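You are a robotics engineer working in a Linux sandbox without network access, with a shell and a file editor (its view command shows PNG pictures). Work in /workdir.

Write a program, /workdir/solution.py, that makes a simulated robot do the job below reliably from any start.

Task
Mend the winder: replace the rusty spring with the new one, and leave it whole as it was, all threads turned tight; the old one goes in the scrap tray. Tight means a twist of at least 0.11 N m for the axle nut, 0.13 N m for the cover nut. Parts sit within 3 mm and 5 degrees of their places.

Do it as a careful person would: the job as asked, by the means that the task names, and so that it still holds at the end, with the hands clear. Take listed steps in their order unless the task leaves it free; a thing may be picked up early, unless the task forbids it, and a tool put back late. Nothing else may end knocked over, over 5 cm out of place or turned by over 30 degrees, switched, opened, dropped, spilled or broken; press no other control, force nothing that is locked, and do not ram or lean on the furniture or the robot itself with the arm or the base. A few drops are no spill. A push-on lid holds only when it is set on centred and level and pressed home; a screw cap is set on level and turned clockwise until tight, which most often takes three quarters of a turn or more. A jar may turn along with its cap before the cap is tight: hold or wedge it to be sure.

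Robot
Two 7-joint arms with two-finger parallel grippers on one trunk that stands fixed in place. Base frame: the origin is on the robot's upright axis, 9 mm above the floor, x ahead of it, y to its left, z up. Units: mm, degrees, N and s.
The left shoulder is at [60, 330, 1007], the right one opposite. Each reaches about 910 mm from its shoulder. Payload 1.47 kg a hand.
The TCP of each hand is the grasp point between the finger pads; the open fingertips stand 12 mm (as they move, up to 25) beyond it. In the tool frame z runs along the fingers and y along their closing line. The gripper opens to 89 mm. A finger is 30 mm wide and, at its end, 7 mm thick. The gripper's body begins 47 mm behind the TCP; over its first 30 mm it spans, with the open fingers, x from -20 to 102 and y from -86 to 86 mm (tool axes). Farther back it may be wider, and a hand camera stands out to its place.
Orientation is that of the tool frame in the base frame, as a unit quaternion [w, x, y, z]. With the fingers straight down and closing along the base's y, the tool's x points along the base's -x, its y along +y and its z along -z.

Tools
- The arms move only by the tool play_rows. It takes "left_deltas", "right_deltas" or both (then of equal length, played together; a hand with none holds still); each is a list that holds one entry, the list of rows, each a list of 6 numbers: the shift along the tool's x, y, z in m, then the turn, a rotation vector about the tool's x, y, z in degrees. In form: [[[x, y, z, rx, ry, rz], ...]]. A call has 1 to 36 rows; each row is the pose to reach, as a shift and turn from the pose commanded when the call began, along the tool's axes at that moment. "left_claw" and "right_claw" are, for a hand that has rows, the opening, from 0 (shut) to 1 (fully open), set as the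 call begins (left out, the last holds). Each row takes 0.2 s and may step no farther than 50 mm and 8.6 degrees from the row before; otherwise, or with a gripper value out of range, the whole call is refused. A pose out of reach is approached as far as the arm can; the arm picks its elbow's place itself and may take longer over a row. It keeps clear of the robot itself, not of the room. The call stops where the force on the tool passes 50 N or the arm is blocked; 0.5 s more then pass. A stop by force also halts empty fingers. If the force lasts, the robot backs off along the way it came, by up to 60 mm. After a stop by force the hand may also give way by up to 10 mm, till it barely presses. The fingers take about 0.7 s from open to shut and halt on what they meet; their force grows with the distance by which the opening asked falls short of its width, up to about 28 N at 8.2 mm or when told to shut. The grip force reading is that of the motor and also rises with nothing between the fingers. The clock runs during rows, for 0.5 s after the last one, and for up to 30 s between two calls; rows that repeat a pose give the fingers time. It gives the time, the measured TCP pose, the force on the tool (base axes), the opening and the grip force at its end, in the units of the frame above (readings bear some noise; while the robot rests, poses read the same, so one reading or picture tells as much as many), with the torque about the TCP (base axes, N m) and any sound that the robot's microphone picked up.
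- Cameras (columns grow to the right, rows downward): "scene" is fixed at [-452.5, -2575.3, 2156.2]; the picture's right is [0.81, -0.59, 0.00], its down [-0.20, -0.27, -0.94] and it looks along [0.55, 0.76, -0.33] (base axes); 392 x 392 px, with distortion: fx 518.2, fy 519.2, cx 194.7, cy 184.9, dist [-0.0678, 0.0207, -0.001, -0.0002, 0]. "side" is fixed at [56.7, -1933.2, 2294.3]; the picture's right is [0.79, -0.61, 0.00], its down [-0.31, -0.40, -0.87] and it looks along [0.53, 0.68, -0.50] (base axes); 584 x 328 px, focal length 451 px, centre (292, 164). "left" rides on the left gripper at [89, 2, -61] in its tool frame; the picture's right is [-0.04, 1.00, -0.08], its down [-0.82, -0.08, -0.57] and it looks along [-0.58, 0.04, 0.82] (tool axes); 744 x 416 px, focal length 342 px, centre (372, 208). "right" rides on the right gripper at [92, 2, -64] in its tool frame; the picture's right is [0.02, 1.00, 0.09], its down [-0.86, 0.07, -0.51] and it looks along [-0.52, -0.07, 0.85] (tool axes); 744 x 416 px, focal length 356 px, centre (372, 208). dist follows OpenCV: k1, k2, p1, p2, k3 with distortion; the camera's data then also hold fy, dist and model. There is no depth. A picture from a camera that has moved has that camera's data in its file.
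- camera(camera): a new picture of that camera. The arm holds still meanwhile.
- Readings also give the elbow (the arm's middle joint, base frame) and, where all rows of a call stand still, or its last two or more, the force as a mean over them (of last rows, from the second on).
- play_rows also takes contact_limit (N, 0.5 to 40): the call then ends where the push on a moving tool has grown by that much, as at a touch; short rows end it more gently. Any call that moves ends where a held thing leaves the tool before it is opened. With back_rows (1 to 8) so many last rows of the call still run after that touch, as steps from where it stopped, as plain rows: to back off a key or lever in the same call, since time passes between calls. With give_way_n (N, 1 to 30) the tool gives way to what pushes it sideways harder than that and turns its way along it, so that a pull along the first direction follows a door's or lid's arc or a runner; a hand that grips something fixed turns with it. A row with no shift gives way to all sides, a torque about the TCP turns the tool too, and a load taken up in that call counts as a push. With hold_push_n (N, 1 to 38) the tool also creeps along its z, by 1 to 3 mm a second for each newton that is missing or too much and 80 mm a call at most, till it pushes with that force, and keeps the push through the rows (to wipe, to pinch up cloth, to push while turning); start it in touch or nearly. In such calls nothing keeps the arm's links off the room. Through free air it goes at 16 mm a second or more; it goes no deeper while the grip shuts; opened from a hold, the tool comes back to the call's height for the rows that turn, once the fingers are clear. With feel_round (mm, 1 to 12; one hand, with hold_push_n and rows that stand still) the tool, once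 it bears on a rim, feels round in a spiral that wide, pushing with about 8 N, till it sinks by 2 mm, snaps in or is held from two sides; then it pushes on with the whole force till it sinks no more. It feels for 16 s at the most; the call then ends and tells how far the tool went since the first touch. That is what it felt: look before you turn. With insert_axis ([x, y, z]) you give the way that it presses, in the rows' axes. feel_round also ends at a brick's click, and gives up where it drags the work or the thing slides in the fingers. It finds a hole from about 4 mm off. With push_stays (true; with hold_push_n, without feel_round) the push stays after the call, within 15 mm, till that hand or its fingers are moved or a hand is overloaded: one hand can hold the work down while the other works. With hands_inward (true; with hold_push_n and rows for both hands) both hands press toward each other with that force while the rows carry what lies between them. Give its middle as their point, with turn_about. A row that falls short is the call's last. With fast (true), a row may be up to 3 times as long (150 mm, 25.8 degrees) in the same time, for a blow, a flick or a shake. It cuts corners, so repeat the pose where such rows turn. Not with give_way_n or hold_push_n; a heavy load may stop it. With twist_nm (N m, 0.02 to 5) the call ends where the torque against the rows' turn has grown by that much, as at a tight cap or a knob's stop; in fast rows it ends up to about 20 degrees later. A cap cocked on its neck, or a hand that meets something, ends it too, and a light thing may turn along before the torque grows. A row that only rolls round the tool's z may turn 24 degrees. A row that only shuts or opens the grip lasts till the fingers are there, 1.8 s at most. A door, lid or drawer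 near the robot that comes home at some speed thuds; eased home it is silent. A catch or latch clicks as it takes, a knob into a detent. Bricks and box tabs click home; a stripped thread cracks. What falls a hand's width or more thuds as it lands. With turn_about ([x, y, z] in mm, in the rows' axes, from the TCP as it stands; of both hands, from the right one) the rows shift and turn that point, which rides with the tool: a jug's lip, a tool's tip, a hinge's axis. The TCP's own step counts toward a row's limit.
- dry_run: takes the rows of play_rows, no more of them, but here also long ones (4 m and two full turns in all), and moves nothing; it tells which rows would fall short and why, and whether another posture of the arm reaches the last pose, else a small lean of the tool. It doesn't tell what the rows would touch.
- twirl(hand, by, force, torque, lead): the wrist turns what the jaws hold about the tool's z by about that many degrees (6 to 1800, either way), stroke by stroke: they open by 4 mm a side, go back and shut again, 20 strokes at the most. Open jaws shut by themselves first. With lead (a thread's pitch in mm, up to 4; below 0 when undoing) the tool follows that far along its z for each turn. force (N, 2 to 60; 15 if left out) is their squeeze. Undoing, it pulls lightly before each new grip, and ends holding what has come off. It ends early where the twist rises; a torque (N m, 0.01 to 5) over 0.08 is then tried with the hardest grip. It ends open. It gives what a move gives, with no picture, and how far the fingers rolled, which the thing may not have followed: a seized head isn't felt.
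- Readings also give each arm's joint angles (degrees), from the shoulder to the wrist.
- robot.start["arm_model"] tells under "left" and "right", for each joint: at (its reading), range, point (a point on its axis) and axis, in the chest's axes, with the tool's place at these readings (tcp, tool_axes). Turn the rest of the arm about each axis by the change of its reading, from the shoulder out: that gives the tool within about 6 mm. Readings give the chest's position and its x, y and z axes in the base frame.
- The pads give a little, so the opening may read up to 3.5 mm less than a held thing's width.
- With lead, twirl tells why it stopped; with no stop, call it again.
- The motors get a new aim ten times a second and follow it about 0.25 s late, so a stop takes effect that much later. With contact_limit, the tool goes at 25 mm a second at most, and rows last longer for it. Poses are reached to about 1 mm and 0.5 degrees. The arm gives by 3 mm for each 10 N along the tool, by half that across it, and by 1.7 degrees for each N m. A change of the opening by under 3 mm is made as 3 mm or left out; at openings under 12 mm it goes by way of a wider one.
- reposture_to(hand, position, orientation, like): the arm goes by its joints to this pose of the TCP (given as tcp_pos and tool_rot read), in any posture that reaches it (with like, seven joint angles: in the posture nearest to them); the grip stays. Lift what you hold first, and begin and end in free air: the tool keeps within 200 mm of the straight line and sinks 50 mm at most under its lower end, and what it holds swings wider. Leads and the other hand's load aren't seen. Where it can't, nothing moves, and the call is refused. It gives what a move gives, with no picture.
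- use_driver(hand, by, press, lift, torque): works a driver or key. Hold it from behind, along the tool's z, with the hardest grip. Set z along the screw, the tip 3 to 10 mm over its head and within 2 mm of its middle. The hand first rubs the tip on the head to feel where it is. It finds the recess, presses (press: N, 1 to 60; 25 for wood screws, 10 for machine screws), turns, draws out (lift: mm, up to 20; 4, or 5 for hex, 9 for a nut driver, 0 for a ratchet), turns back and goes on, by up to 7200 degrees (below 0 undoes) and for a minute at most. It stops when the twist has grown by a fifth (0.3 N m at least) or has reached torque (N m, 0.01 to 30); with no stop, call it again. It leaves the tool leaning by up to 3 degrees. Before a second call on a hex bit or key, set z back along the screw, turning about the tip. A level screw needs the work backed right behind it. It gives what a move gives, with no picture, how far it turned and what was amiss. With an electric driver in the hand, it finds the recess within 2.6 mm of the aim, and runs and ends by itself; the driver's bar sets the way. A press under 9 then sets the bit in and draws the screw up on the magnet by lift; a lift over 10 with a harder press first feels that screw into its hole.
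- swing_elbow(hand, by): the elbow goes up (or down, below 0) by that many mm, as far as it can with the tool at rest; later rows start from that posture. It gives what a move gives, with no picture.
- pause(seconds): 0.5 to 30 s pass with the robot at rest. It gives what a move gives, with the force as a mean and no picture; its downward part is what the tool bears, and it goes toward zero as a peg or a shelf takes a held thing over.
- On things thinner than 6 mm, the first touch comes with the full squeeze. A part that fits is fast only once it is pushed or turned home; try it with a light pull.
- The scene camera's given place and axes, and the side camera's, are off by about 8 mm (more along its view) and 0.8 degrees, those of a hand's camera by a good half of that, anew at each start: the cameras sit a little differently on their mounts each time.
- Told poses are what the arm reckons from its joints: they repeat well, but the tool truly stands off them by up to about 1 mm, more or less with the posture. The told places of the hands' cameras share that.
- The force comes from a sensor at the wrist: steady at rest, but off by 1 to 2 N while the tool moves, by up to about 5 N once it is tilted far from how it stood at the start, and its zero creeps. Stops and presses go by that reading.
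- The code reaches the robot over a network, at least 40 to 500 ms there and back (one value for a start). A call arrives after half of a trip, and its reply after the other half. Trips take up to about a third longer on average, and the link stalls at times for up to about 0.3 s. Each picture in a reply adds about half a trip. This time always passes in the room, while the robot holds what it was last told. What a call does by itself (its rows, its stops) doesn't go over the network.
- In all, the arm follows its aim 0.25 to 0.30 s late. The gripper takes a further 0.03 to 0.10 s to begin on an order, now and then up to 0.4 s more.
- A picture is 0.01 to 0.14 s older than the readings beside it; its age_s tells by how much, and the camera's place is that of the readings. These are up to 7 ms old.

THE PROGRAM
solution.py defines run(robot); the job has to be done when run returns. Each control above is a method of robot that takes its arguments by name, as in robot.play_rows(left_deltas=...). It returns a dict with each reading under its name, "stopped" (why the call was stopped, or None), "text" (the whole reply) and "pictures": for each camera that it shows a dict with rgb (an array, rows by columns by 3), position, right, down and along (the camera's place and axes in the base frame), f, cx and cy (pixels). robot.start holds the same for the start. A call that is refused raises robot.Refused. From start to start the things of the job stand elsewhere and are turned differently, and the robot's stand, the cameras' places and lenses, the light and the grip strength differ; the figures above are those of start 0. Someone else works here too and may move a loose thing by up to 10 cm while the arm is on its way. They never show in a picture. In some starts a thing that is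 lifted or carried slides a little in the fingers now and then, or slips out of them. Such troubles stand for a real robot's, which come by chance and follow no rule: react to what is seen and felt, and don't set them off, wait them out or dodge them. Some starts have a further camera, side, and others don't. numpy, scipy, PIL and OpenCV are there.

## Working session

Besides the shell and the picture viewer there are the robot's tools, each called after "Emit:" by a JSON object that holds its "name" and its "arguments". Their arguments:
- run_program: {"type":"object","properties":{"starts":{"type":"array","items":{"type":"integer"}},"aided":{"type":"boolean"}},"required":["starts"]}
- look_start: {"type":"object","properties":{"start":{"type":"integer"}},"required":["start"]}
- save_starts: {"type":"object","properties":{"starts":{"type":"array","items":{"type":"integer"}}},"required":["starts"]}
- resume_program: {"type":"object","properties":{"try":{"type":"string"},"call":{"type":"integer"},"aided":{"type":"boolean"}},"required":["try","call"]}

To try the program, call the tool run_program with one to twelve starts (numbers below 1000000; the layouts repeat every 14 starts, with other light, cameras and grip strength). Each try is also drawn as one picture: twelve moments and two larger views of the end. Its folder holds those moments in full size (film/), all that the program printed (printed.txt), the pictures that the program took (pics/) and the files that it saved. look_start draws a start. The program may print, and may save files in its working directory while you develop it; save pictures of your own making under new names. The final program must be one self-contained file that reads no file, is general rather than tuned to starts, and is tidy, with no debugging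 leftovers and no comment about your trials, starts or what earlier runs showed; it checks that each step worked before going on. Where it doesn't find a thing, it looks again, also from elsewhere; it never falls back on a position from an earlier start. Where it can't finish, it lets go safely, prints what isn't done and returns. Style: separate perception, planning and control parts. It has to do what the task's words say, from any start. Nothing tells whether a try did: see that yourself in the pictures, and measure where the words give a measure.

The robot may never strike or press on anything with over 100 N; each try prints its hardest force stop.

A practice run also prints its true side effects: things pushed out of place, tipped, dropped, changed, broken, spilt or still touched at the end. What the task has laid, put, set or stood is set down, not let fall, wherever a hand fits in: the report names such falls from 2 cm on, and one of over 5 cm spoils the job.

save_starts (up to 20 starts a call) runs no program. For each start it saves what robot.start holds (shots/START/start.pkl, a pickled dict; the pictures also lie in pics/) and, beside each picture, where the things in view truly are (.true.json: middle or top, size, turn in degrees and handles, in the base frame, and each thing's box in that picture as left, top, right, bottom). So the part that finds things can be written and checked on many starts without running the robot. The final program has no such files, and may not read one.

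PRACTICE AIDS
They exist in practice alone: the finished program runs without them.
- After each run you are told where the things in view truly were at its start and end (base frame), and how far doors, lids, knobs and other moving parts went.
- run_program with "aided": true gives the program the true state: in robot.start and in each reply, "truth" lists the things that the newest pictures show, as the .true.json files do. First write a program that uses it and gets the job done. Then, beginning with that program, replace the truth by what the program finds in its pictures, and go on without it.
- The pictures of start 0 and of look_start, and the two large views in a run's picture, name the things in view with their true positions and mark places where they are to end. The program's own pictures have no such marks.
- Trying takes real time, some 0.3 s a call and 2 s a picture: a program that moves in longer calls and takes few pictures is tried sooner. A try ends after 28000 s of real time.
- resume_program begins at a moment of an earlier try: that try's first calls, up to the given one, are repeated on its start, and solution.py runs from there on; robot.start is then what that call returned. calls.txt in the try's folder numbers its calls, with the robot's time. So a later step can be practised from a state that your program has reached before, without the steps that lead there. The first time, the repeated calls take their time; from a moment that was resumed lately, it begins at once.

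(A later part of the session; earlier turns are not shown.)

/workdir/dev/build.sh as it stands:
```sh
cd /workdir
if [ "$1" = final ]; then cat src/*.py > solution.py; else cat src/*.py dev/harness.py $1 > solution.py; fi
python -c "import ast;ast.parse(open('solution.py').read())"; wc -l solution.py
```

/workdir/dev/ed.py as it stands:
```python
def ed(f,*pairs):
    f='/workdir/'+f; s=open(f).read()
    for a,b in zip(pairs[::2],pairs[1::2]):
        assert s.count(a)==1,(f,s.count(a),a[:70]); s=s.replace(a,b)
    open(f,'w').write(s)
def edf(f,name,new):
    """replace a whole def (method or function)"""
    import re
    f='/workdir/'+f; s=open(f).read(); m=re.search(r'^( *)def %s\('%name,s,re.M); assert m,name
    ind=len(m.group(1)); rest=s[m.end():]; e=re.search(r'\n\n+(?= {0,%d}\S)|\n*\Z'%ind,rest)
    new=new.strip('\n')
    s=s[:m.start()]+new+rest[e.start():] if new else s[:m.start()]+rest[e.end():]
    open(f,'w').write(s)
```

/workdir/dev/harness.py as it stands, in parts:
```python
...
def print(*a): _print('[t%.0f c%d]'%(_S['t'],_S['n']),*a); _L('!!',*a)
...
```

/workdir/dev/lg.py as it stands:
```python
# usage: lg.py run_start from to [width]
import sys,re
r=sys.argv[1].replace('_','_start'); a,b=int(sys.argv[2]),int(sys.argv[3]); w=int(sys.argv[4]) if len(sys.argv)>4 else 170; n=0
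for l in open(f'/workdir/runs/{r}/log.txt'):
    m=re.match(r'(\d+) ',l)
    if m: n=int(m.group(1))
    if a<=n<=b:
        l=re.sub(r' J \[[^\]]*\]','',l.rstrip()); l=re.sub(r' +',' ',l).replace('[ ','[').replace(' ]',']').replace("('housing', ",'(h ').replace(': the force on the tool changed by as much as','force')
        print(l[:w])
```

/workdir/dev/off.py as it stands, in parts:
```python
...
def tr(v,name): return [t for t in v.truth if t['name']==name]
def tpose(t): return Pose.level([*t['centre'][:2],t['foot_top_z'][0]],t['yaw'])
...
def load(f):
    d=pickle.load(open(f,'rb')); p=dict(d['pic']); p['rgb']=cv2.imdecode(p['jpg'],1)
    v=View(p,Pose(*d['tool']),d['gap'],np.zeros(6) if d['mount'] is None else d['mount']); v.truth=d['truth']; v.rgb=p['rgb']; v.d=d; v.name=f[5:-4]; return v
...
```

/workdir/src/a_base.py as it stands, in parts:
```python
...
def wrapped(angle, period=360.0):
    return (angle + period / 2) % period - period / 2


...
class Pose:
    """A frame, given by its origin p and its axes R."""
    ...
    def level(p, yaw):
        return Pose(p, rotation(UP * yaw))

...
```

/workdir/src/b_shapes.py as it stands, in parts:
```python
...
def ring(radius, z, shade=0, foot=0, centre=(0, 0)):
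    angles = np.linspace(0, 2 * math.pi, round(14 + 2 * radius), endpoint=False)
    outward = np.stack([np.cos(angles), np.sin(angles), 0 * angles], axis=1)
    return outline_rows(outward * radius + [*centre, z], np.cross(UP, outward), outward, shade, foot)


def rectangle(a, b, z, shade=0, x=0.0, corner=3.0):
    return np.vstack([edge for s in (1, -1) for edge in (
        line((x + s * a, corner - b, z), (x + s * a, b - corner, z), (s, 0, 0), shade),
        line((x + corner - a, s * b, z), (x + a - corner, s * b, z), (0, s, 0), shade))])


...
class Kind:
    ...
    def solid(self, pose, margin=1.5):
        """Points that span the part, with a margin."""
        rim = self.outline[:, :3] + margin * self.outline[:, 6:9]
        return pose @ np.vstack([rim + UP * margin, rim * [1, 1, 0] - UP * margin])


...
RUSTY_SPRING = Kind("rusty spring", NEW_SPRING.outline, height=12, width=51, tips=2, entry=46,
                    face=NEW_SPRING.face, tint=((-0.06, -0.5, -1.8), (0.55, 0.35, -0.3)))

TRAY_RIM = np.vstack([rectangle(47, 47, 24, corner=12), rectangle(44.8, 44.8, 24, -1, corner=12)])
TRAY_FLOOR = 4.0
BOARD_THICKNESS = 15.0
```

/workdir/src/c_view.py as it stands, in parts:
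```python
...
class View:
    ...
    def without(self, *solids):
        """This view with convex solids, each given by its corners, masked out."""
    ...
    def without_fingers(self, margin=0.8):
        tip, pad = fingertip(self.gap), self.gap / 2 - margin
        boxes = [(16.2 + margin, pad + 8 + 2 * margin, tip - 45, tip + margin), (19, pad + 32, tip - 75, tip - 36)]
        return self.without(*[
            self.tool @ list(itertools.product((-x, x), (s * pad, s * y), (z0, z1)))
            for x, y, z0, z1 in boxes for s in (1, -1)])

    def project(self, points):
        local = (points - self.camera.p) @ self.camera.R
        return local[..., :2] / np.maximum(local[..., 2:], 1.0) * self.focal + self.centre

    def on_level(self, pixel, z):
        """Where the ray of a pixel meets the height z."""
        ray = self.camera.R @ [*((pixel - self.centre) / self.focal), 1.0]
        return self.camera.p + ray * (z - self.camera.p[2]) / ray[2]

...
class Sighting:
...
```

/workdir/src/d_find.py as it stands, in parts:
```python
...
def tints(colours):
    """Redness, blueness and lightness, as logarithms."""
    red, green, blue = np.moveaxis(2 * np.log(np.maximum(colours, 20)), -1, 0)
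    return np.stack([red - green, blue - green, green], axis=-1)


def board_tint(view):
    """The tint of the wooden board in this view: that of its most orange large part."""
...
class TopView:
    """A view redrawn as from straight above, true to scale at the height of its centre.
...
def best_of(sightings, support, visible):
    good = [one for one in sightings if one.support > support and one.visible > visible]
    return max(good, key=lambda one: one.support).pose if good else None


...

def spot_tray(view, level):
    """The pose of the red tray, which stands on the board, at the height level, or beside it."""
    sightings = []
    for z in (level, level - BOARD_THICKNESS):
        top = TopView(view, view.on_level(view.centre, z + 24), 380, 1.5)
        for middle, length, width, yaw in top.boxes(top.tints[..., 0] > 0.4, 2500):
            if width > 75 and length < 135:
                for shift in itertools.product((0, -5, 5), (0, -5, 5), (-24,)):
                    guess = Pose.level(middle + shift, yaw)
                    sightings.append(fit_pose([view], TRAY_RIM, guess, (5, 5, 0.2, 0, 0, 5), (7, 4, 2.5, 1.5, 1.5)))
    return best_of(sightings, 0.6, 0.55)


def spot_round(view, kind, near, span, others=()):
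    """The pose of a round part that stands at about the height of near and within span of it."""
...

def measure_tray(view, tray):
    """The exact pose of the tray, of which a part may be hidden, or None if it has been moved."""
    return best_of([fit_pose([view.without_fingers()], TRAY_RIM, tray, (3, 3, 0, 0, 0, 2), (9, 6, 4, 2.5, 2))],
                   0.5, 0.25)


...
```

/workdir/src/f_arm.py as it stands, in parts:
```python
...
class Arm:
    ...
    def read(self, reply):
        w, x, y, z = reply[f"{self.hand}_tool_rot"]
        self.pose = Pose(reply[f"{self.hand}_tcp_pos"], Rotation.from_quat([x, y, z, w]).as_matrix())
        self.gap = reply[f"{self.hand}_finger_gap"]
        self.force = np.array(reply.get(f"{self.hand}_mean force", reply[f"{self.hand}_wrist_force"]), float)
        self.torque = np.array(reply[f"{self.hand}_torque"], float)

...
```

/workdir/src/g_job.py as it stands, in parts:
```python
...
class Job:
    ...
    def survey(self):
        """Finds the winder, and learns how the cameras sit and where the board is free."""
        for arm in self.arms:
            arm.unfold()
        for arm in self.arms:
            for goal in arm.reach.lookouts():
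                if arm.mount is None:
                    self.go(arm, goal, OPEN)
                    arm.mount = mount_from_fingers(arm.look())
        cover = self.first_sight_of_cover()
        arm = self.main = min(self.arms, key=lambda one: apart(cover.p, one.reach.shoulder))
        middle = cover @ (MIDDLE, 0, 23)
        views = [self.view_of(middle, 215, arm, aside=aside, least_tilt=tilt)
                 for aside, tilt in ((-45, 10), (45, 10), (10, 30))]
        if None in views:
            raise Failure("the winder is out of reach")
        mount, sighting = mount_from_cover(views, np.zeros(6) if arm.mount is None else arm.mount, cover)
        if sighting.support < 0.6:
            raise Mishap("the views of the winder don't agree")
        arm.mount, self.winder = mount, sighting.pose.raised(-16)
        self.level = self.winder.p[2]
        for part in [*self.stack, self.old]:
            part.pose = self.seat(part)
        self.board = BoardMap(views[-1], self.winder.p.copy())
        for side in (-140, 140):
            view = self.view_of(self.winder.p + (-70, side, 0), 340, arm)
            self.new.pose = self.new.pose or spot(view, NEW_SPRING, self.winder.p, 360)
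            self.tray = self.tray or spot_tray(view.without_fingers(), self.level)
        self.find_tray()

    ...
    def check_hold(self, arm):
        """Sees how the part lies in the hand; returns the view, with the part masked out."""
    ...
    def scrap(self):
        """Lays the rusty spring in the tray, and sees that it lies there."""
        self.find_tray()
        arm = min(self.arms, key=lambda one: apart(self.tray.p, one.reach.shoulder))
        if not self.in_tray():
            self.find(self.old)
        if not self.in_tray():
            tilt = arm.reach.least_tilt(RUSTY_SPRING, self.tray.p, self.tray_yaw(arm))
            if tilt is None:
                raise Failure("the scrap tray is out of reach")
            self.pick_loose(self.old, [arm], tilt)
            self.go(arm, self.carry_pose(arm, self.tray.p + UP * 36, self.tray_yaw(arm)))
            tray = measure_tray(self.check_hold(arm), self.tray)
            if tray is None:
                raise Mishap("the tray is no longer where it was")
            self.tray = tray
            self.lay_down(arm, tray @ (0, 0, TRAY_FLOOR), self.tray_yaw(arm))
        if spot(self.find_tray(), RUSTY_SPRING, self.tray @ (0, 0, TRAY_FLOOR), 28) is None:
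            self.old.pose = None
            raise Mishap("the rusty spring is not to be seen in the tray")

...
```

```bash
cd /workdir && cat > /tmp/p.py <<'E'
exec(open('/workdir/dev/ed.py').read())
edf('src/d_find.py','measure_tray','')
edf('src/d_find.py','spot_tray','''
def spot_tray(view, level):
    """The pose of the red tray, which stands on the board, at the height level, or beside it."""
    view = view.without_fingers()
    red = (tints(view.image)[..., 0] - board_tint(view)[0] > TRAY_REDNESS) & (view.clear > 0)
    top = TopView(view, view.on_level(view.centre, level + 20), 380, 1.5)
    boxes = [box for box in top.boxes(top.tints[..., 0] > TRAY_REDNESS, 2500) if box[1] < 150]
    for z in (level, level - BOARD_THICKNESS):
        pose = best_of([fit_silhouette(view, red, TRAY, Pose.level((*middle[:2], z), yaw))
                        for middle, _, _, yaw in boxes], 0.9, 0.4)
        if pose is not None:
            return pose
    return None
''')
ed('src/b_shapes.py','''TRAY_RIM = np.vstack([rectangle(47, 47, 24, corner=12), rectangle(44.8, 44.8, 24, -1, corner=12)])
''','''TRAY = np.vstack([ring(radius, z, centre=corner)[:, :3] for radius, z in ((9, 24), (8, 0))
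                  for corner in itertools.product((-38.5, 38.5), repeat=2)])
TRAY_REDNESS = 0.4
''')
open('/workdir/src/c_view.py','a').write('''def fit_silhouette(view, mask, corners, guess):
    """The level pose near a guess at which a convex solid best covers its patch of a mask."""

    def drawn(points):
        canvas = np.zeros_like(view.clear)
        return cv2.fillConvexPoly(canvas, cv2.convexHull(np.round(8 * points).astype(np.int32)), 1, shift=3)

    def overlap(pose):
        shape = drawn(view.project(pose @ corners)) & view.clear
        return np.count_nonzero(shape & patch) / max(1, np.count_nonzero(shape | patch))

    labels = cv2.connectedComponents(cv2.morphologyEx(mask.astype(np.uint8), cv2.MORPH_OPEN, np.ones((5, 5))))[1]
    under = labels[drawn(view.project(guess @ corners)) > 0]
    patch = drawn(np.argwhere(labels == np.bincount(under[under > 0], minlength=1).argmax())[:, ::-1]) & view.clear
    pose, best = guess, overlap(guess)
    for step in (8, 8, 4, 4, 2, 2, 1, 1, 0.5):
        for x, y, turn in step * np.vstack([np.eye(3), -np.eye(3)]):
            other = pose @ Pose.level((x, y, 0), turn)
            best, pose = max((best, pose), (overlap(other), other), key=lambda pair: pair[0])
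    pixels = view.project(pose @ corners)
    visible = np.count_nonzero(drawn(pixels) & view.clear) / cv2.contourArea(cv2.convexHull(pixels.astype(np.float32)))
    return Sighting(pose, best, visible)


''')
ed('src/g_job.py','''measure_tray(self.check_hold(arm), self.tray)''','''spot_tray(self.check_hold(arm), self.tray.p[2])''','''spot_tray(view.without_fingers(), self.level)
        self.find''','''spot_tray(view, self.level)
        self.find''','spot_tray(view.without_fingers(), self.level)','spot_tray(view, self.level)')
E
python /tmp/p.py
cat > /tmp/t.py <<'E'
exec(open('/workdir/dev/off.py').read())
import time
_f=fit_silhouette; S=[]
def fit_silhouette(*a):
    s=_f(*a); S.append(s); return s
n=0
for f in sorted(glob.glob('runs/012_*/v*.pkl')):
    v=load(f); w=v; S.clear()
    if not v.d['winder']: continue
    if v.d['part']: w=v.without(RUSTY_SPRING.solid(v.tool@Pose(*v.d['hold'])))
    t0=time.time(); p=spot_tray(w,v.d['winder'][0][2]); t=tr(v,'scrap tray')
    if S and int(f[-7:-4])<31:
        T=tpose(t[0]) if t else Pose()
        print(v.name,v.d['who'][:10],p is not None,*['%s %.0f %.2f %.2f |'%((s.pose.p-T.p).round(1),wrapped(s.pose.yaw-T.yaw,90),s.support,s.visible) for s in S],'%.2f'%(time.time()-t0))
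E
python /tmp/t.py | tr -s ' '
```

```text
012_start0/v005 view_of<su True [ 1.8 -1.1 0.3] 0 0.98 0.79 | 0.04
012_start0/v009 view_of<fi True [-1.1 -0.9 0.4] 2 0.94 1.01 | 0.03
012_start0/v010 straddle<u True [-1.4 -3.3 0.4] 0 0.98 0.72 | 0.03
012_start0/v011 view_of<fi False [-6.1 14.1 0.6] -20 0.67 0.50 | [-11.1 14. -14.4] -20 0.59 0.66 | 0.03
012_start0/v013 view_of<fi True [-0.3 -4.2 0.1] 0 0.97 0.58 | 0.03
012_start0/v015 view_of<fi False [-1.7 11.3 0.3] -36 0.72 0.45 | [-12.6 11.8 -14.7] -18 0.61 0.67 | 0.04
012_start0/v019 view_of<fi True [ 0.4 -0.7 0.3] 1 0.97 1.01 | 0.03
012_start0/v020 view_of<fi False [1.5 5.9 0.3] -26 0.74 0.39 | [ 0.7 5.3 -14.7] -26 0.76 0.45 | 0.03
012_start0/v021 straddle<p False [1.4 1.1 0.3] 0 1.00 0.18 | [ -6.5 -3.7 -14.7] 0 1.00 0.29 | 0.04
012_start0/v022 check_hold True [-2.3 0.3 0.3] 1 0.97 0.69 | 0.03
012_start0/v023 view_of<fi True [ 0.1 -0.6 0.3] 1 0.97 1.01 | 0.03
012_start0/v026 check_hold True [-2.3 -0. 0.3] 1 0.98 0.69 | 0.03
012_start0/v027 view_of<fi True [ 0.1 -1. 0.3] 1 0.98 1.01 | 0.03
012_start0/v028 view_of<fi False [1.6 7. 0.3] -24 0.76 0.39 | [ -2.4 2.9 -14.7] 5 0.86 0.47 | 0.04
012_start0/v029 straddle<p False [1.7 0.9 0.3] -0 0.99 0.25 | [ -7.7 -6. -14.7] 0 1.00 0.38 | 0.04
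012_start0/v030 check_hold True [-2.2 -0.2 0.3] 1 0.97 0.68 | 0.03
012_start13/v005 view_of<su True [-0.4 -1.9 -0.2] 1 0.99 0.73 | 0.03
012_start13/v009 view_of<fi True [-1.5 -2.4 -0.3] 0 0.97 1.01 | 0.03
012_start13/v010 straddle<u False [10.3 1.1 -0.3] 28 0.80 0.52 | [ 6.2 1.1 -15.3] -43 0.75 0.66 | 0.04
012_start13/v013 view_of<fi True [-1.2 -4. -0.1] 0 0.99 0.37 | [ 0.1 -12.6 -15.1] -0 0.95 0.43 | 0.04
012_start13/v015 view_of<fi True [-1.3 -5.1 -0.2] 0 0.99 0.41 | 0.03
012_start13/v022 view_of<fi True [-1.1 0.4 -0.1] 1 0.98 1.02 | 0.03
012_start13/v023 view_of<fi True [-1.9 -0.1 -0.1] -1 0.98 0.53 | 0.03
012_start13/v025 check_hold True [-2. 0.3 -0.1] 1 0.98 0.67 | 0.03
012_start13/v026 view_of<fi True [-1.6 0.8 -0.1] 1 0.98 1.01 | 0.03
012_start13/v029 check_hold True [-2. 0.5 -0.1] 2 0.98 0.66 | 0.03
012_start13/v030 view_of<fi True [-1.2 0.2 -0.1] 0 0.98 1.01 | 0.03
012_start3/v005 view_of<su True [ 1.2 -0.3 -0.8] -0 0.98 0.41 | 0.03
012_start3/v009 view_of<fi True [ 0.7 -0.8 -0.9] -0 0.97 0.90 | 0.03
012_start3/v010 straddle<u True [-2.2 -4.9 -0.9] -3 0.96 0.39 | [ -4. -11.7 -15.9] -1 0.96 0.50 | 0.04
012_start3/v013 view_of<fi False [ 0.3 -3.7 -1.2] 2 0.96 0.28 | [ 3.4 -10.9 -16.2] 6 0.92 0.33 | 0.04
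012_start3/v019 view_of<fi False [ 0.7 -3.8 -1.1] 3 0.95 0.24 | [ 5.5 -7.7 -16.1] 7 0.87 0.30 | 0.04
012_start3/v021 view_of<fi True [ 1.4 0.4 -1.1] 0 0.99 0.60 | 0.03
012_start3/v025 view_of<fi True [ 0.2 -0.2 -1.1] 1 0.99 1.02 | 0.03
012_start3/v028 check_hold True [ 0.7 -0.5 -1.1] 1 0.96 0.39 | [ 0.4 -2.5 -16.1] 0 0.92 0.42 | 0.04
012_start3/v029 view_of<fi True [ 0.1 0.3 -1.1] 0 0.98 1.01 | 0.03
012_start8/v005 view_of<su True [-1.1 -0.5 0.1] 0 0.98 1.01 | 0.03
012_start8/v009 view_of<fi True [-1.1 -0.5 -0.1] 0 0.96 1.01 | 0.03
012_start8/v010 straddle<u True [-2.9 -2.4 -0.1] 0 0.98 0.63 | 0.03
012_start8/v013 view_of<fi True [-1.9 -2.9 -0.1] 0 0.99 0.56 | 0.03
012_start8/v019 view_of<fi True [-0.1 -0.4 -0.2] 1 0.98 1.01 | 0.04
012_start8/v020 view_of<fi False [-6. -0.4 -0.2] -6 0.88 0.37 | [ -5.1 1.3 -15.2] 1 0.88 0.42 | 0.04
012_start8/v021 straddle<p True [ 0.3 0. -0.2] 1 0.99 0.48 | 0.03
012_start8/v022 check_hold True [-1.2 0.4 -0.2] 0 0.98 0.70 | 0.03
012_start8/v023 view_of<fi True [ 0.4 -1.3 -0.2] 1 0.98 1.01 | 0.03
012_start8/v024 view_of<fi False [ 1. -1.2 -0.2] -15 0.86 0.62 | [ 4.2 -3.5 -15.2] -15 0.84 0.69 | 0.04
012_start8/v025 straddle<p False [-2. -0.4 -0.2] 0 0.94 0.25 | [-11.3 7.2 -15.2] -43 0.77 0.38 | 0.04
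012_start8/v026 check_hold True [-1.1 -0.9 -0.2] 0 0.98 0.69 | 0.03
012_start8/v027 view_of<fi True [-0.3 -1.7 -0.2] 0 0.98 1.01 | 0.03
012_start8/v028 view_of<fi True [-3.2 -0.8 -0.2] -1 0.93 0.38 | [ -2.9 -0.6 -15.2] 1 0.92 0.42 | 0.04
012_start8/v029 straddle<p True [ 0.5 -1.3 -0.2] 0 0.99 0.55 | 0.03
012_start8/v030 check_hold True [-0.8 -0.7 -0.2] 0 0.98 0.69 | 0.03
```

```bash
cd /workdir && cat > /tmp/p.py <<'E'
exec(open('/workdir/dev/ed.py').read())
ed('src/d_find.py','''    for z in (level, level - BOARD_THICKNESS):
        pose = best_of([fit_silhouette(view, red, TRAY, Pose.level((*middle[:2], z), yaw))
                        for middle, _, _, yaw in boxes], 0.9, 0.4)''','''    for z, visible in ((level, 0.3), (level - BOARD_THICKNESS, 0.8)):
        pose = best_of([fit_silhouette(view, red, TRAY, Pose.level((*middle[:2], z), yaw + turn))
                        for middle, _, _, yaw in boxes for turn in (0, -30, 30)], 0.9, visible)''')
ed('src/b_shapes.py','''TRAY = np.vstack([ring(radius, z, centre=corner)[:, :3] for radius, z in ((9, 24), (8, 0))
                  for corner in itertools.product((-38.5, 38.5), repeat=2)])''','''TRAY = np.vstack([ring(9, z, centre=(x, y))[:, :3] for x in (-38.5, 38.5) for y in (-38.5, 38.5) for z in (0, 23)])''')
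E
python /tmp/p.py; sed -i 's/for s in S\]/for s in [max(S[:3],key=lambda s:s.support)]]/' /tmp/t.py; python /tmp/t.py | tr -s ' ' | grep -E "check_hold|False"; sh dev/build.sh
```

```text
012_start0/v011 view_of<fi False [1.7 5.3 0.6] 31 0.78 0.36 | 0.07
012_start0/v015 view_of<fi False [-1.6 2.4 0.3] 28 0.81 0.37 | 0.06
012_start0/v021 straddle<p False [1. 0. 0.3] 0 1.00 0.19 | 0.08
012_start0/v022 check_hold True [-3.2 -0. 0.3] 0 0.97 0.69 | 0.05
012_start0/v026 check_hold True [-3.1 -0.5 0.3] 1 0.98 0.69 | 0.05
012_start0/v029 straddle<p False [ 1.5 -0.2 0.3] 0 0.99 0.25 | 0.09
012_start0/v030 check_hold True [-3.1 -0.5 0.3] 1 0.97 0.68 | 0.05
012_start13/v010 straddle<u False [ 3.2 2.9 -0.3] 2 0.85 0.52 | 0.07
012_start13/v025 check_hold True [-2.6 -0.6 -0.1] 1 0.98 0.66 | 0.04
012_start13/v029 check_hold True [-2.6 -0.3 -0.1] 2 0.98 0.65 | 0.04
012_start3/v013 view_of<fi False [ 1. -5. -1.2] 1 0.97 0.28 | 0.07
012_start3/v019 view_of<fi False [ 1.2 -5.5 -1.1] 3 0.95 0.24 | 0.06
012_start3/v028 check_hold True [ 0.9 -0.2 -1.1] 0 0.97 0.40 | 0.04
012_start8/v022 check_hold True [-2.2 0.6 -0.2] 0 0.99 0.70 | 0.04
012_start8/v025 straddle<p False [-0.2 -1.6 -0.2] -2 0.98 0.23 | 0.08
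012_start8/v026 check_hold True [-1.9 -0.2 -0.2] 0 0.99 0.69 | 0.05
012_start8/v030 check_hold True [-1.6 0.1 -0.2] 0 0.99 0.69 | 0.04
1533 solution.py
```

Emit:
{"name": "run_program", "arguments": {"starts": [0,3,8,13], "aided": true}}

```text
start 0: the program ran to its end; ended at 1007 s after 523 calls; force stops 0; side effects: none; picture: runs/013_start0/film.png
truly, at the start (base frame, mm): new spring middle [815.0, -34.0, 742.0], turned -58.0 degrees; winder cover middle [734.0, 125.0, 773.0], turned -88.0 degrees; cover nut middle [691.0, 186.0, 781.0], turned -88.0 degrees; cover nut middle [776.0, 64.0, 781.0], turned 180.0 degrees; winder scrap top [733.0, -119.0, 740.0], turned 111.0 degrees; winder work board middle [694.0, 124.0, 733.0], turned -88.0 degrees; winder housing middle [734.0, 125.0, 761.0], turned -88.0 degrees; scrap tray middle [733.0, -119.0, 748.0], turned 111.0 degrees
truly, at the end (base frame, mm): new spring middle [721.0, 155.0, 746.0], turned -69.0 degrees; winder cover middle [722.0, 133.0, 773.0], turned -89.0 degrees; cover nut middle [764.0, 71.0, 782.0], turned -179.0 degrees; rusty spring middle [717.0, -114.0, 746.0], turned -70.0 degrees; winder scrap top [720.0, -113.0, 740.0], turned 111.0 degrees; winder housing middle [722.0, 132.0, 761.0], turned -89.0 degrees; winder work board middle [682.0, 131.0, 733.0], turned -89.0 degrees; scrap tray middle [720.0, -113.0, 748.0], turned 111.0 degrees
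[t420 c209] While trying to take off the rusty spring: the rusty spring did not come up.
[t907 c452] While trying to fit the cover nut: the winder is not where it was.
[t925 c465] While trying to fit the cover nut: the cover nut did not come up.
[t946 c481] While trying to fit the cover nut: the cover nut did not come up.
[t962 c493] While trying to fit the cover nut: the cover nut did not come up.
[t979 c505] While trying to fit the cover nut: the cover nut did not come up.
[t1000 c520] While trying to fit the cover nut: the cover nut did not come up.
[t1003 c522] Stopping: could not fit the cover nut.
[t1007 c523] Not done: fit the cover nut; fit the cover nut.

start 3: the program ran to its end; ended at 381 s after 208 calls; force stops 0; side effects: none; picture: runs/013_start3/film.png
truly, at the start (base frame, mm): new spring middle [640.0, 1.0, 759.0], turned 97.0 degrees; winder cover middle [736.0, 146.0, 791.0], turned -92.0 degrees; cover nut middle [697.0, 209.0, 799.0], turned 32.0 degrees; winder scrap top [819.0, -114.0, 757.0], turned 152.0 degrees; winder work board middle [696.0, 147.0, 750.0], turned -92.0 degrees; winder housing middle [736.0, 145.0, 778.0], turned -92.0 degrees; scrap tray middle [819.0, -114.0, 765.0], turned 152.0 degrees
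truly, at the end (base frame, mm): new spring middle [640.0, 1.0, 759.0], turned 97.0 degrees; strap reel middle [658.0, 150.0, 776.0], turned -71.0 degrees; winder cover middle [752.0, 322.0, 774.0], turned -93.0 degrees; rusty spring middle [736.0, 167.0, 763.0], turned -92.0 degrees; winder scrap top [819.0, -114.0, 757.0], turned 152.0 degrees; winder work board middle [696.0, 147.0, 750.0], turned -92.0 degrees; winder housing middle [735.0, 146.0, 778.0], turned -92.0 degrees; scrap tray middle [819.0, -114.0, 765.0], turned 152.0 degrees
[t314 c159] While trying to take off the axle nut: a move was stopped.
[t336 c177] While trying to take off the reel: a move was stopped.
[t379 c207] Stopping: the reel is nowhere to be seen.
[t381 c208] Not done: take off the reel; take off the rusty spring; lay the rusty spring in the scrap tray; fit the new spring; fit the reel; fit the axle nut; fit the cover; fit the cover nut; fit the cover nut.

start 8: the program ran to its end; ended at 1015 s after 451 calls; force stops 0; side effects: none; picture: runs/013_start8/film.png
truly, at the start (base frame, mm): new spring middle [766.0, 14.0, 748.0], turned 176.0 degrees; winder cover middle [736.0, 135.0, 780.0], turned -94.0 degrees; cover nut middle [699.0, 200.0, 788.0], turned -58.0 degrees; cover nut middle [773.0, 71.0, 788.0], turned -92.0 degrees; winder scrap top [685.0, -117.0, 746.0], turned 164.0 degrees; winder work board middle [696.0, 138.0, 739.0], turned -94.0 degrees; scrap tray middle [685.0, -117.0, 754.0], turned 164.0 degrees; winder housing middle [736.0, 135.0, 767.0], turned -94.0 degrees
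truly, at the end (base frame, mm): new spring middle [737.0, 157.0, 752.0], turned -147.0 degrees; winder cover middle [736.0, 135.0, 780.0], turned -93.0 degrees; cover nut middle [699.0, 199.0, 787.0], turned -2.0 degrees; cover nut middle [772.0, 70.0, 787.0], turned -135.0 degrees; rusty spring middle [683.0, -118.0, 752.0], turned -106.0 degrees; winder scrap top [685.0, -118.0, 746.0], turned 164.0 degrees; winder work board middle [696.0, 137.0, 739.0], turned -94.0 degrees; scrap tray middle [685.0, -118.0, 754.0], turned 164.0 degrees; winder housing middle [736.0, 135.0, 767.0], turned -94.0 degrees
[t1015 c451] The winder is mended and the rusty spring is in the scrap tray.

start 13: the program ran to its end; ended at 957 s after 490 calls; force stops 1, the hardest at 50 N; side effects: none; picture: runs/013_start13/film.png
truly, at the start (base frame, mm): new spring middle [662.0, -58.0, 746.0], turned 169.0 degrees; winder cover middle [715.0, 73.0, 778.0], turned -93.0 degrees; cover nut middle [677.0, 137.0, 786.0], turned -109.0 degrees; cover nut middle [753.0, 9.0, 787.0], turned -128.0 degrees; winder scrap top [713.0, -182.0, 744.0], turned 50.0 degrees; winder work board middle [675.0, 75.0, 737.0], turned -93.0 degrees; scrap tray middle [713.0, -182.0, 752.0], turned 50.0 degrees; winder housing middle [715.0, 73.0, 765.0], turned -93.0 degrees
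truly, at the end (base frame, mm): new spring middle [716.0, 95.0, 750.0], turned 168.0 degrees; winder cover middle [714.0, 73.0, 778.0], turned -93.0 degrees; cover nut middle [677.0, 137.0, 785.0], turned -39.0 degrees; cover nut middle [752.0, 8.0, 785.0], turned 158.0 degrees; rusty spring middle [710.0, -183.0, 750.0], turned 0.0 degrees; winder scrap top [711.0, -182.0, 744.0], turned 50.0 degrees; scrap tray middle [711.0, -182.0, 752.0], turned 50.0 degrees; winder work board middle [675.0, 74.0, 737.0], turned -93.0 degrees; winder housing middle [715.0, 73.0, 765.0], turned -93.0 degrees
[t957 c490] The winder is mended and the rusty spring is in the scrap tray.
```

```bash
cd /workdir; grep -E '^##' runs/013_start8/log.txt | cut -c1-80; python dev/lg.py 013_8 205 300 150 | grep -v "grip<close\|PIC\|rest<go"
```

```text
## 0 find the winder call 0 t 0 cpu 0
## 1 take off the cover nut call 16 t 29.2 cpu 1
## 2 take off the cover nut call 51 t 121.3 cpu 1
## 3 take off the cover call 110 t 249.3 cpu 2
## 4 take off the axle nut call 125 t 275.8 cpu 2
## 5 take off the reel call 162 t 370.8 cpu 2
## 6 take off the rusty spring call 177 t 398.1 cpu 2
## 7 lay the rusty spring in the scrap tray call 191 t 425.3 cpu 2
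## 8 fit the new spring call 212 t 464.5 cpu 3
## 9 fit the reel call 245 t 521.0 cpu 3
## 10 fit the axle nut call 264 t 550.7 cpu 4
## 11 fit the cover call 307 t 670.5 cpu 4
## 12 fit the cover nut call 328 t 719.0 cpu 5
## 13 fit the cover nut call 393 t 865.5 cpu 5
 = held rusty spring [683.2 -118.3 778.2] y-11.8 l0.2 true [684. -118. 779.] y-105 tilt 0 ERR [-0.8 -0.3 -0.8]
 = expected rusty spring [683.8 -118.4 778.9] y-11.8 l0.4 true [684. -118. 779.] y-105 tilt 0 ERR [-0.2 -0.4 -0.1]
 = tray scrap tray [682.5 -116.5 742.1] y74.3 l0.0 true [685. -117. 742.] y164 tilt 0 ERR [-2.5 0.5 0.1]
206 t450 R move<go<lay_down [682.9 -117.3 803.3] y-16.0 l0.7 g52.0 F [0.5 0.3 -1.2] Tz-0.01
207 t454 R slide<lay_down<scrap [683. -117.2 771.7] y-16.0 l0.6 g52.0 F [0.9 0.2 -0.3] Tz-0.01 STOP 13 force
208 t455 R grip<release<lay_down [683. -117.1 771.8] y-16.0 l0.6 g60.4 F [0.7 0.3 -0.1] Tz0.00
209 t457 R move<release<lay_down [682.8 -117.2 829.7] y-16.0 l0.6 g60.4 F [0.5 0.2 0.1] Tz0.00
211 t464 L move<go<view_of [685.5 -99.5 907.8] y-35.7 l20.4 g88.7 F [0. -0.7 -0.1] Tz0.03
 = tray scrap tray [684.5 -118.1 742.1] y74.1 l0.0 true [685. -117. 742.] y164 tilt 0 ERR [-0.5 -1.1 0.1]
 = spot28 z746 rusty spring [683. -118.8 748.8] y0.0 l0.0 true [683. -118. 746.] y-106 tilt 0 ERR [0. -0.8 2.8]
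## 8 fit the new spring call 212 t 464.5 cpu 3
213 t467 L move<go<view_of [760.4 31.4 877.4] y-24.5 l20.2 g88.7 F [0.1 -0.4 0.2] Tz0.03
 = spot12 z741 new spring [766.3 12.6 741.7] y0.0 l0.0 true [766. 14. 742.] y176 tilt 0 ERR [0.3 -1.4 -0.3]
215 t470 L move<go<straddle [765.2 14.8 817.8] y-64.3 l20.2 g60.0 F [0.1 -0.6 0.3] Tz0.03
 = measure new spring [766.5 12.2 742.1] y0.0 l0.0 true [766. 14. 742.] y176 tilt 0 ERR [0.5 -1.8 0.1]
217 t472 L move<trim<straddle [764.7 14.2 788.] y-64.0 l20.2 g60.0 F [0.5 -0.5 0.2] Tz0.00
218 t474 L move<trim<straddle [765.5 13.3 788.1] y-63.4 l19.8 g60.0 F [0.2 -0.7 0.3] Tz0.01
219 t476 L slide<straddle<pick [765.5 13.1 771.2] y-63.6 l19.8 g60.0 F [0.1 -0.7 0.5] Tz0.02
222 t480 L slide<pick<pick_loose [765.7 13.6 780.4] y-63.4 l19.8 g51.7 F [-0.1 -0.7 -0.6] Tz0.04
 spot new spring [620.2 51.2 742.1]
223 t483 L move<go<lay_down [619.7 52.9 828.5] y-26.7 l19.8 g51.7 F [0.1 -0.7 -0.7] Tz0.03
224 t488 L slide<lay_down<park [620.2 52.5 771.] y-26.7 l19.8 g51.7 F [0.6 -0.8 0.3] Tz0.03 STOP 18 force
225 t490 L grip<release<lay_down [619.8 53. 771.] y-26.7 l19.8 g60.0 F [0.3 -0.9 0.2] Tz0.03
226 t491 L move<release<lay_down [619.3 52.5 830.] y-26.8 l19.9 g60.0 F [0.2 -0.8 0.1] Tz0.04
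227 t493 L move<go<view_of [615.7 70. 878.] y-26.3 l19.9 g88.7 F [0.2 -1. 0.4] Tz0.05
 = spot12 z742 new spring [621.1 51.9 741.3] y0.0 l0.0 true [621. 53. 742.] y-147 tilt 0 ERR [0.1 -1.1 -0.7]
229 t496 L move<go<straddle [620.4 51.8 813.1] y-3.9 l0.3 g60.0 F [0.3 -0.6 0.6] Tz0.01
 = measure new spring [621.2 51.6 742.1] y0.0 l0.0 true [621. 53. 742.] y-147 tilt 0 ERR [0.2 -1.4 0.1]
231 t498 L move<trim<straddle [621. 51.6 785.4] y-3.9 l0.3 g60.0 F [-0.1 -0.6 0.5] Tz0.00
232 t500 L slide<straddle<pick [621.3 51.6 766.8] y-3.9 l0.3 g60.0 F [0.1 -0.5 0.6] Tz0.00
235 t504 L slide<pick<pick_loose [621. 51.6 776.6] y-3.9 l0.3 g49.6 F [0.2 -0.5 -0.6] Tz0.01
236 t508 L move<go<put_on [737.3 156.8 826.1] y-3.9 l0.4 g49.6 F [0.3 -1.2 -0.8] Tz0.01
 = held new spring [737.6 156.1 802.] y0.0 l0.8 true [737. 157. 802.] y-147 tilt 0 ERR [0.6 -0.9 0.]
 = expected new spring [737.3 156.2 801.6] y0.0 l0.2 true [737. 157. 802.] y-147 tilt 0 ERR [0.3 -0.8 -0.4]
 = winder winder housing [737.6 156.2 742.1] y-94.0 l0.0 true [737.5 156.9 742.] y-94 tilt 0 ERR [0.1 -0.8 0.1]
238 t509 L move<trim<put_on [738. 155.7 819.6] y-3.9 l0.6 g49.6 F [0.1 -0.6 -0.9] Tz0.00
239 t511 L move<trim<put_on [738.3 156. 819.6] y-4.4 l1.3 g49.6 F [0.2 -0.5 -0.8] Tz0.00
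240 t512 L move<trim<put_on [737.4 156.2 819.1] y-3.9 l1.3 g49.6 F [0. -0.9 -0.7] Tz0.00
241 t516 L slide<put_on<install [738. 156.4 771.2] y-3.9 l1.1 g49.6 F [0.3 -0.3 0.3] Tz0.02 STOP 15 force
242 t517 L grip<release<put_on [738. 156.4 771.2] y-3.9 l1.1 g60.0 F [0.3 -0.4 0.1] Tz0.01
243 t519 L move<release<put_on [737.3 156.4 828.8] y-3.9 l1.1 g60.0 F [0.1 -0.7 0.] Tz0.00
244 t521 L move<go<view_of [709. 63.1 872.1] y-23.2 l20.1 g88.7 F [-0.5 -0.9 0.1] Tz0.07
 = winder winder housing [737.6 156.2 742.2] y-93.8 l0.0 true [737.5 156.9 742.] y-94 tilt 0 ERR [0. -0.8 0.2]
 = rise -0.2 new spring [737.6 156.2 746.] y-93.8 l0.0 true [738. 157. 746.] y-147 tilt 0 ERR [-0.4 -0.8 -0.]
## 9 fit the reel call 245 t 521.0 cpu 3
246 t524 L move<go<view_of [609. 171.8 877.9] y-17.3 l20.3 g88.7 F [0.2 -0.4 0.2] Tz0.01
 = spot12 z742 reel [617.3 155.1 741.] y0.0 l0.0 true [618. 156. 742.] y-94 tilt 0 ERR [-0.7 -0.9 -1.]
248 t526 L move<go<straddle [616.8 154.8 814.5] y-3.7 l0.1 g38.8 F [-0.3 -0.6 0.] Tz0.00
 = measure reel [617.1 155.4 742.1] y0.0 l0.0 true [618. 156. 742.] y-94 tilt 0 ERR [-0.9 -0.6 0.1]
250 t528 L move<trim<straddle [617.3 155.7 801.4] y-3.7 l0.1 g38.8 F [0.1 -0.4 0.1] Tz0.01
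251 t530 L slide<straddle<pick [617.3 155.5 784.4] y-3.7 l0.1 g38.8 F [0.1 -0.7 0.6] Tz0.00
254 t535 L slide<pick<pick_loose [617.6 155.2 794.4] y-3.7 l0.1 g29.9 F [0.2 -0.6 -1.] Tz0.01
255 t538 L move<go<put_on [737.9 155.9 845.5] y-4.2 l0.3 g29.9 F [-0.3 -0.5 -0.6] Tz0.01
 = held reel [737.7 155.8 803.2] y-0.5 l0.3 true [738. 157. 803.] y-94 tilt 0 ERR [-0.3 -1.2 0.2]
 = expected reel [737.6 155.8 802.7] y-0.5 l0.5 true [738. 157. 803.] y-94 tilt 0 ERR [-0.4 -1.2 -0.3]
 = winder winder housing [737.3 156.4 742.] y-93.9 l0.0 true [737.5 156.9 742.] y-94 tilt 0 ERR [-0.3 -0.6 0.]
257 t540 L move<trim<put_on [736.9 156.7 836.7] y-3.7 l0.3 g29.9 F [0.2 -0.4 -0.9] Tz0.02
258 t541 L move<trim<put_on [737.6 155.9 836.6] y-3.7 l0.3 g29.9 F [0.1 -0.5 -1.] Tz0.01
259 t542 L move<trim<put_on [737.4 156.3 838.4] y-4.2 l0.3 g29.9 F [0.5 -0.6 -0.5] Tz0.01
260 t546 L slide<put_on<install [737.4 156.5 800.9] y-4.2 l0.5 g29.9 F [0. -0.8 0.2] Tz0.01 STOP 12 force
261 t547 L grip<release<put_on [737.4 156.5 800.9] y-4.2 l0.5 g39.3 F [-0.2 -0.8 0.] Tz0.00
262 t549 L move<release<put_on [737.6 156.7 829.] y-4.2 l0.5 g39.3 F [0.2 -0.6 -0.3] Tz0.00
263 t551 L move<go<view_of [709.4 64.2 883.8] y-23.2 l19.6 g88.7 F [0.5 -0.6 0.1] Tz0.03
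 = winder winder housing [737.6 156.1 742.3] y-93.9 l0.0 true [737.5 156.9 742.] y-94 tilt 0 ERR [0.1 -0.9 0.3]
 = rise 0.7 reel [737.6 156.1 759.] y-93.9 l0.0 true [738. 157. 758.] y-94 tilt 0 ERR [-0.4 -0.9 1.]
## 10 fit the axle nut call 264 t 550.7 cpu 4
265 t553 L move<go<view_of [644.3 9.7 878.2] y-29.9 l20.0 g88.7 F [0. -0.5 -0.1] Tz0.03
 = spot12 z742 axle nut [647.4 -8.6 742.1] y0.0 l0.0 true [648. -8. 742.5] y173 tilt 0 ERR [-0.6 -0.6 -0.4]
267 t556 L move<go<straddle [647.6 -8.9 816.3] y-3.8 l0.1 g32.5 F [0. -0.7 0.2] Tz0.00
 = measure axle nut [647.7 -8.4 742.1] y0.0 l0.0 true [648. -8. 742.5] y173 tilt 0 ERR [-0.3 -0.4 -0.4]
269 t558 L move<trim<straddle [647.3 -8.5 786.3] y-3.8 l0.2 g32.5 F [0.5 -0.7 0.1] Tz0.00
270 t560 L slide<straddle<pick [647.4 -8.7 769.4] y-3.8 l0.2 g32.5 F [0.5 -0.7 0.3] Tz0.00
273 t564 L slide<pick<pick_loose [647.8 -8.4 779.2] y-3.8 l0.2 g24.0 F [0.4 -0.5 -0.1] Tz0.00
274 t568 L move<go<put_on [738.3 156.6 829.5] y-0.1 l0.0 g24.0 F [0.6 -1.1 -0.5] Tz0.00
 = held axle nut [738.4 156.4 802.2] y3.7 l1.3 true [738. 157. 802.5] y176 tilt 0 ERR [0.4 -0.6 -0.3]
 = expected axle nut [738.5 156.3 802.] y3.7 l0.3 true [738. 157. 802.5] y176 tilt 0 ERR [0.5 -0.7 -0.5]
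 = winder winder housing [737.3 156.6 742.] y-93.9 l0.0 true [737.5 156.9 742.] y-94 tilt 0 ERR [-0.2 -0.3 -0.]
276 t570 L move<trim<put_on [736.8 156.2 822.] y-0.1 l1.2 g24.0 F [0.5 -0.8 -0.6] Tz0.01
277 t571 L move<trim<put_on [738.1 156.6 821.9] y-0.1 l1.2 g24.0 F [0.4 -0.5 -0.5] Tz0.00
278 t572 L move<trim<put_on [737. 157. 822.3] y0.5 l1.5 g24.0 F [0.1 -1. -0.5] Tz-0.01
279 t578 L feel_for_hole<put_on<install [737.6 156.8 817.9] y0.5 l1.6 g23.6 F [-0.2 -0.9 4.] Tz0.00 STOP 4 : it sank and bears again, or is held from 
280 t580 L grip<screw<put_on [737.6 156.8 817.9] y0.5 l1.6 g30.8 F [0.2 -0.8 -0.3] Tz0.00
281 t581 L move<trim<screw [737.9 156.3 811.6] y0.1 l0.3 g30.8 F [0.1 -0.7 0.] Tz0.00
282 t582 L move<trim<screw [737.3 156.7 810.7] y-0.5 l0.4 g30.8 F [0.1 -0.7 0.2] Tz0.00
283 t584 L move<trim<screw [737.2 157.1 811.5] y0.1 l0.3 g30.8 F [0.1 -1.1 0.1] Tz0.00
284 t586 L swing<screw<put_on [737.6 156.3 813.] y150.3 l0.3 g30.8 F [0.1 -0.5 0.] Tz0.01
285 t590 L swing<screw<put_on [737.3 156.6 811.8] y-149.9 l0.4 g21.9 F [0.1 -0.6 0.] Tz-0.01
286 t594 L swing<screw<put_on [736.9 156.4 811.8] y150.5 l0.4 g31.3 F [0.3 -1. 0.1] Tz0.00
287 t599 L swing<screw<put_on [737. 156.7 811.4] y-149.9 l0.2 g23.6 F [1.2 -0.9 0.] Tz-0.02
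288 t603 L swing<screw<put_on [736.9 156.3 812.1] y150.2 l0.3 g30.4 F [0.3 -0.9 -0.1] Tz0.01
289 t608 L swing<screw<put_on [737.3 156.9 811.3] y-149.7 l0.2 g23.6 F [0.8 -0.9 0.1] Tz0.02
290 t612 L swing<screw<put_on [737.1 156.7 812.6] y150.1 l0.6 g30.4 F [0.2 -0.5 0.5] Tz-0.01
291 t617 L swing<screw<put_on [736.8 156.9 811.6] y-149.9 l0.2 g22.4 F [1.3 -0.1 0.2] Tz0.02
292 t621 L swing<screw<put_on [736.4 156.5 812.6] y150.5 l0.5 g29.9 F [0.4 -0.6 0.1] Tz-0.01
293 t627 L swing<screw<put_on [737.5 156.6 812.1] y-149.8 l0.2 g23.6 F [0.4 -0.4 0.2] Tz-0.01
294 t630 L swing<screw<put_on [737. 156.4 812.2] y150.3 l0.3 g30.4 F [0.6 -1.1 -0.2] Tz0.01
295 t636 L swing<screw<put_on [737.4 156.8 812.] y-149.9 l0.3 g23.6 F [0.2 -0.4 0.2] Tz-0.01
296 t639 L swing<screw<put_on [737.1 157.2 812.3] y150.3 l0.3 g30.4 F [0.1 -0.9 0.3] Tz0.00
297 t650 L swing<screw<put_on [737. 156.7 811.8] y-89.9 l0.4 g22.4 F [0.4 -0.7 0.] Tz0.02
298 t654 L swing<screw<put_on [737.7 155.7 813.3] y150.3 l0.4 g30.4 F [0.5 -1.2 0.4] Tz0.00
299 t659 L swing<screw<put_on [737.2 156.6 812.1] y33.2 l0.5 g22.4 F [0. -0.6 -0.1] Tz-0.11 STOP 20 : the torque grew by the amount asked; the com
300 t660 L tighten<screw<put_on [737.2 156.5 812.1] y30.6 l0.5 g22.4 F [0.3 -1.1 -0.1] Tz0.11
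```

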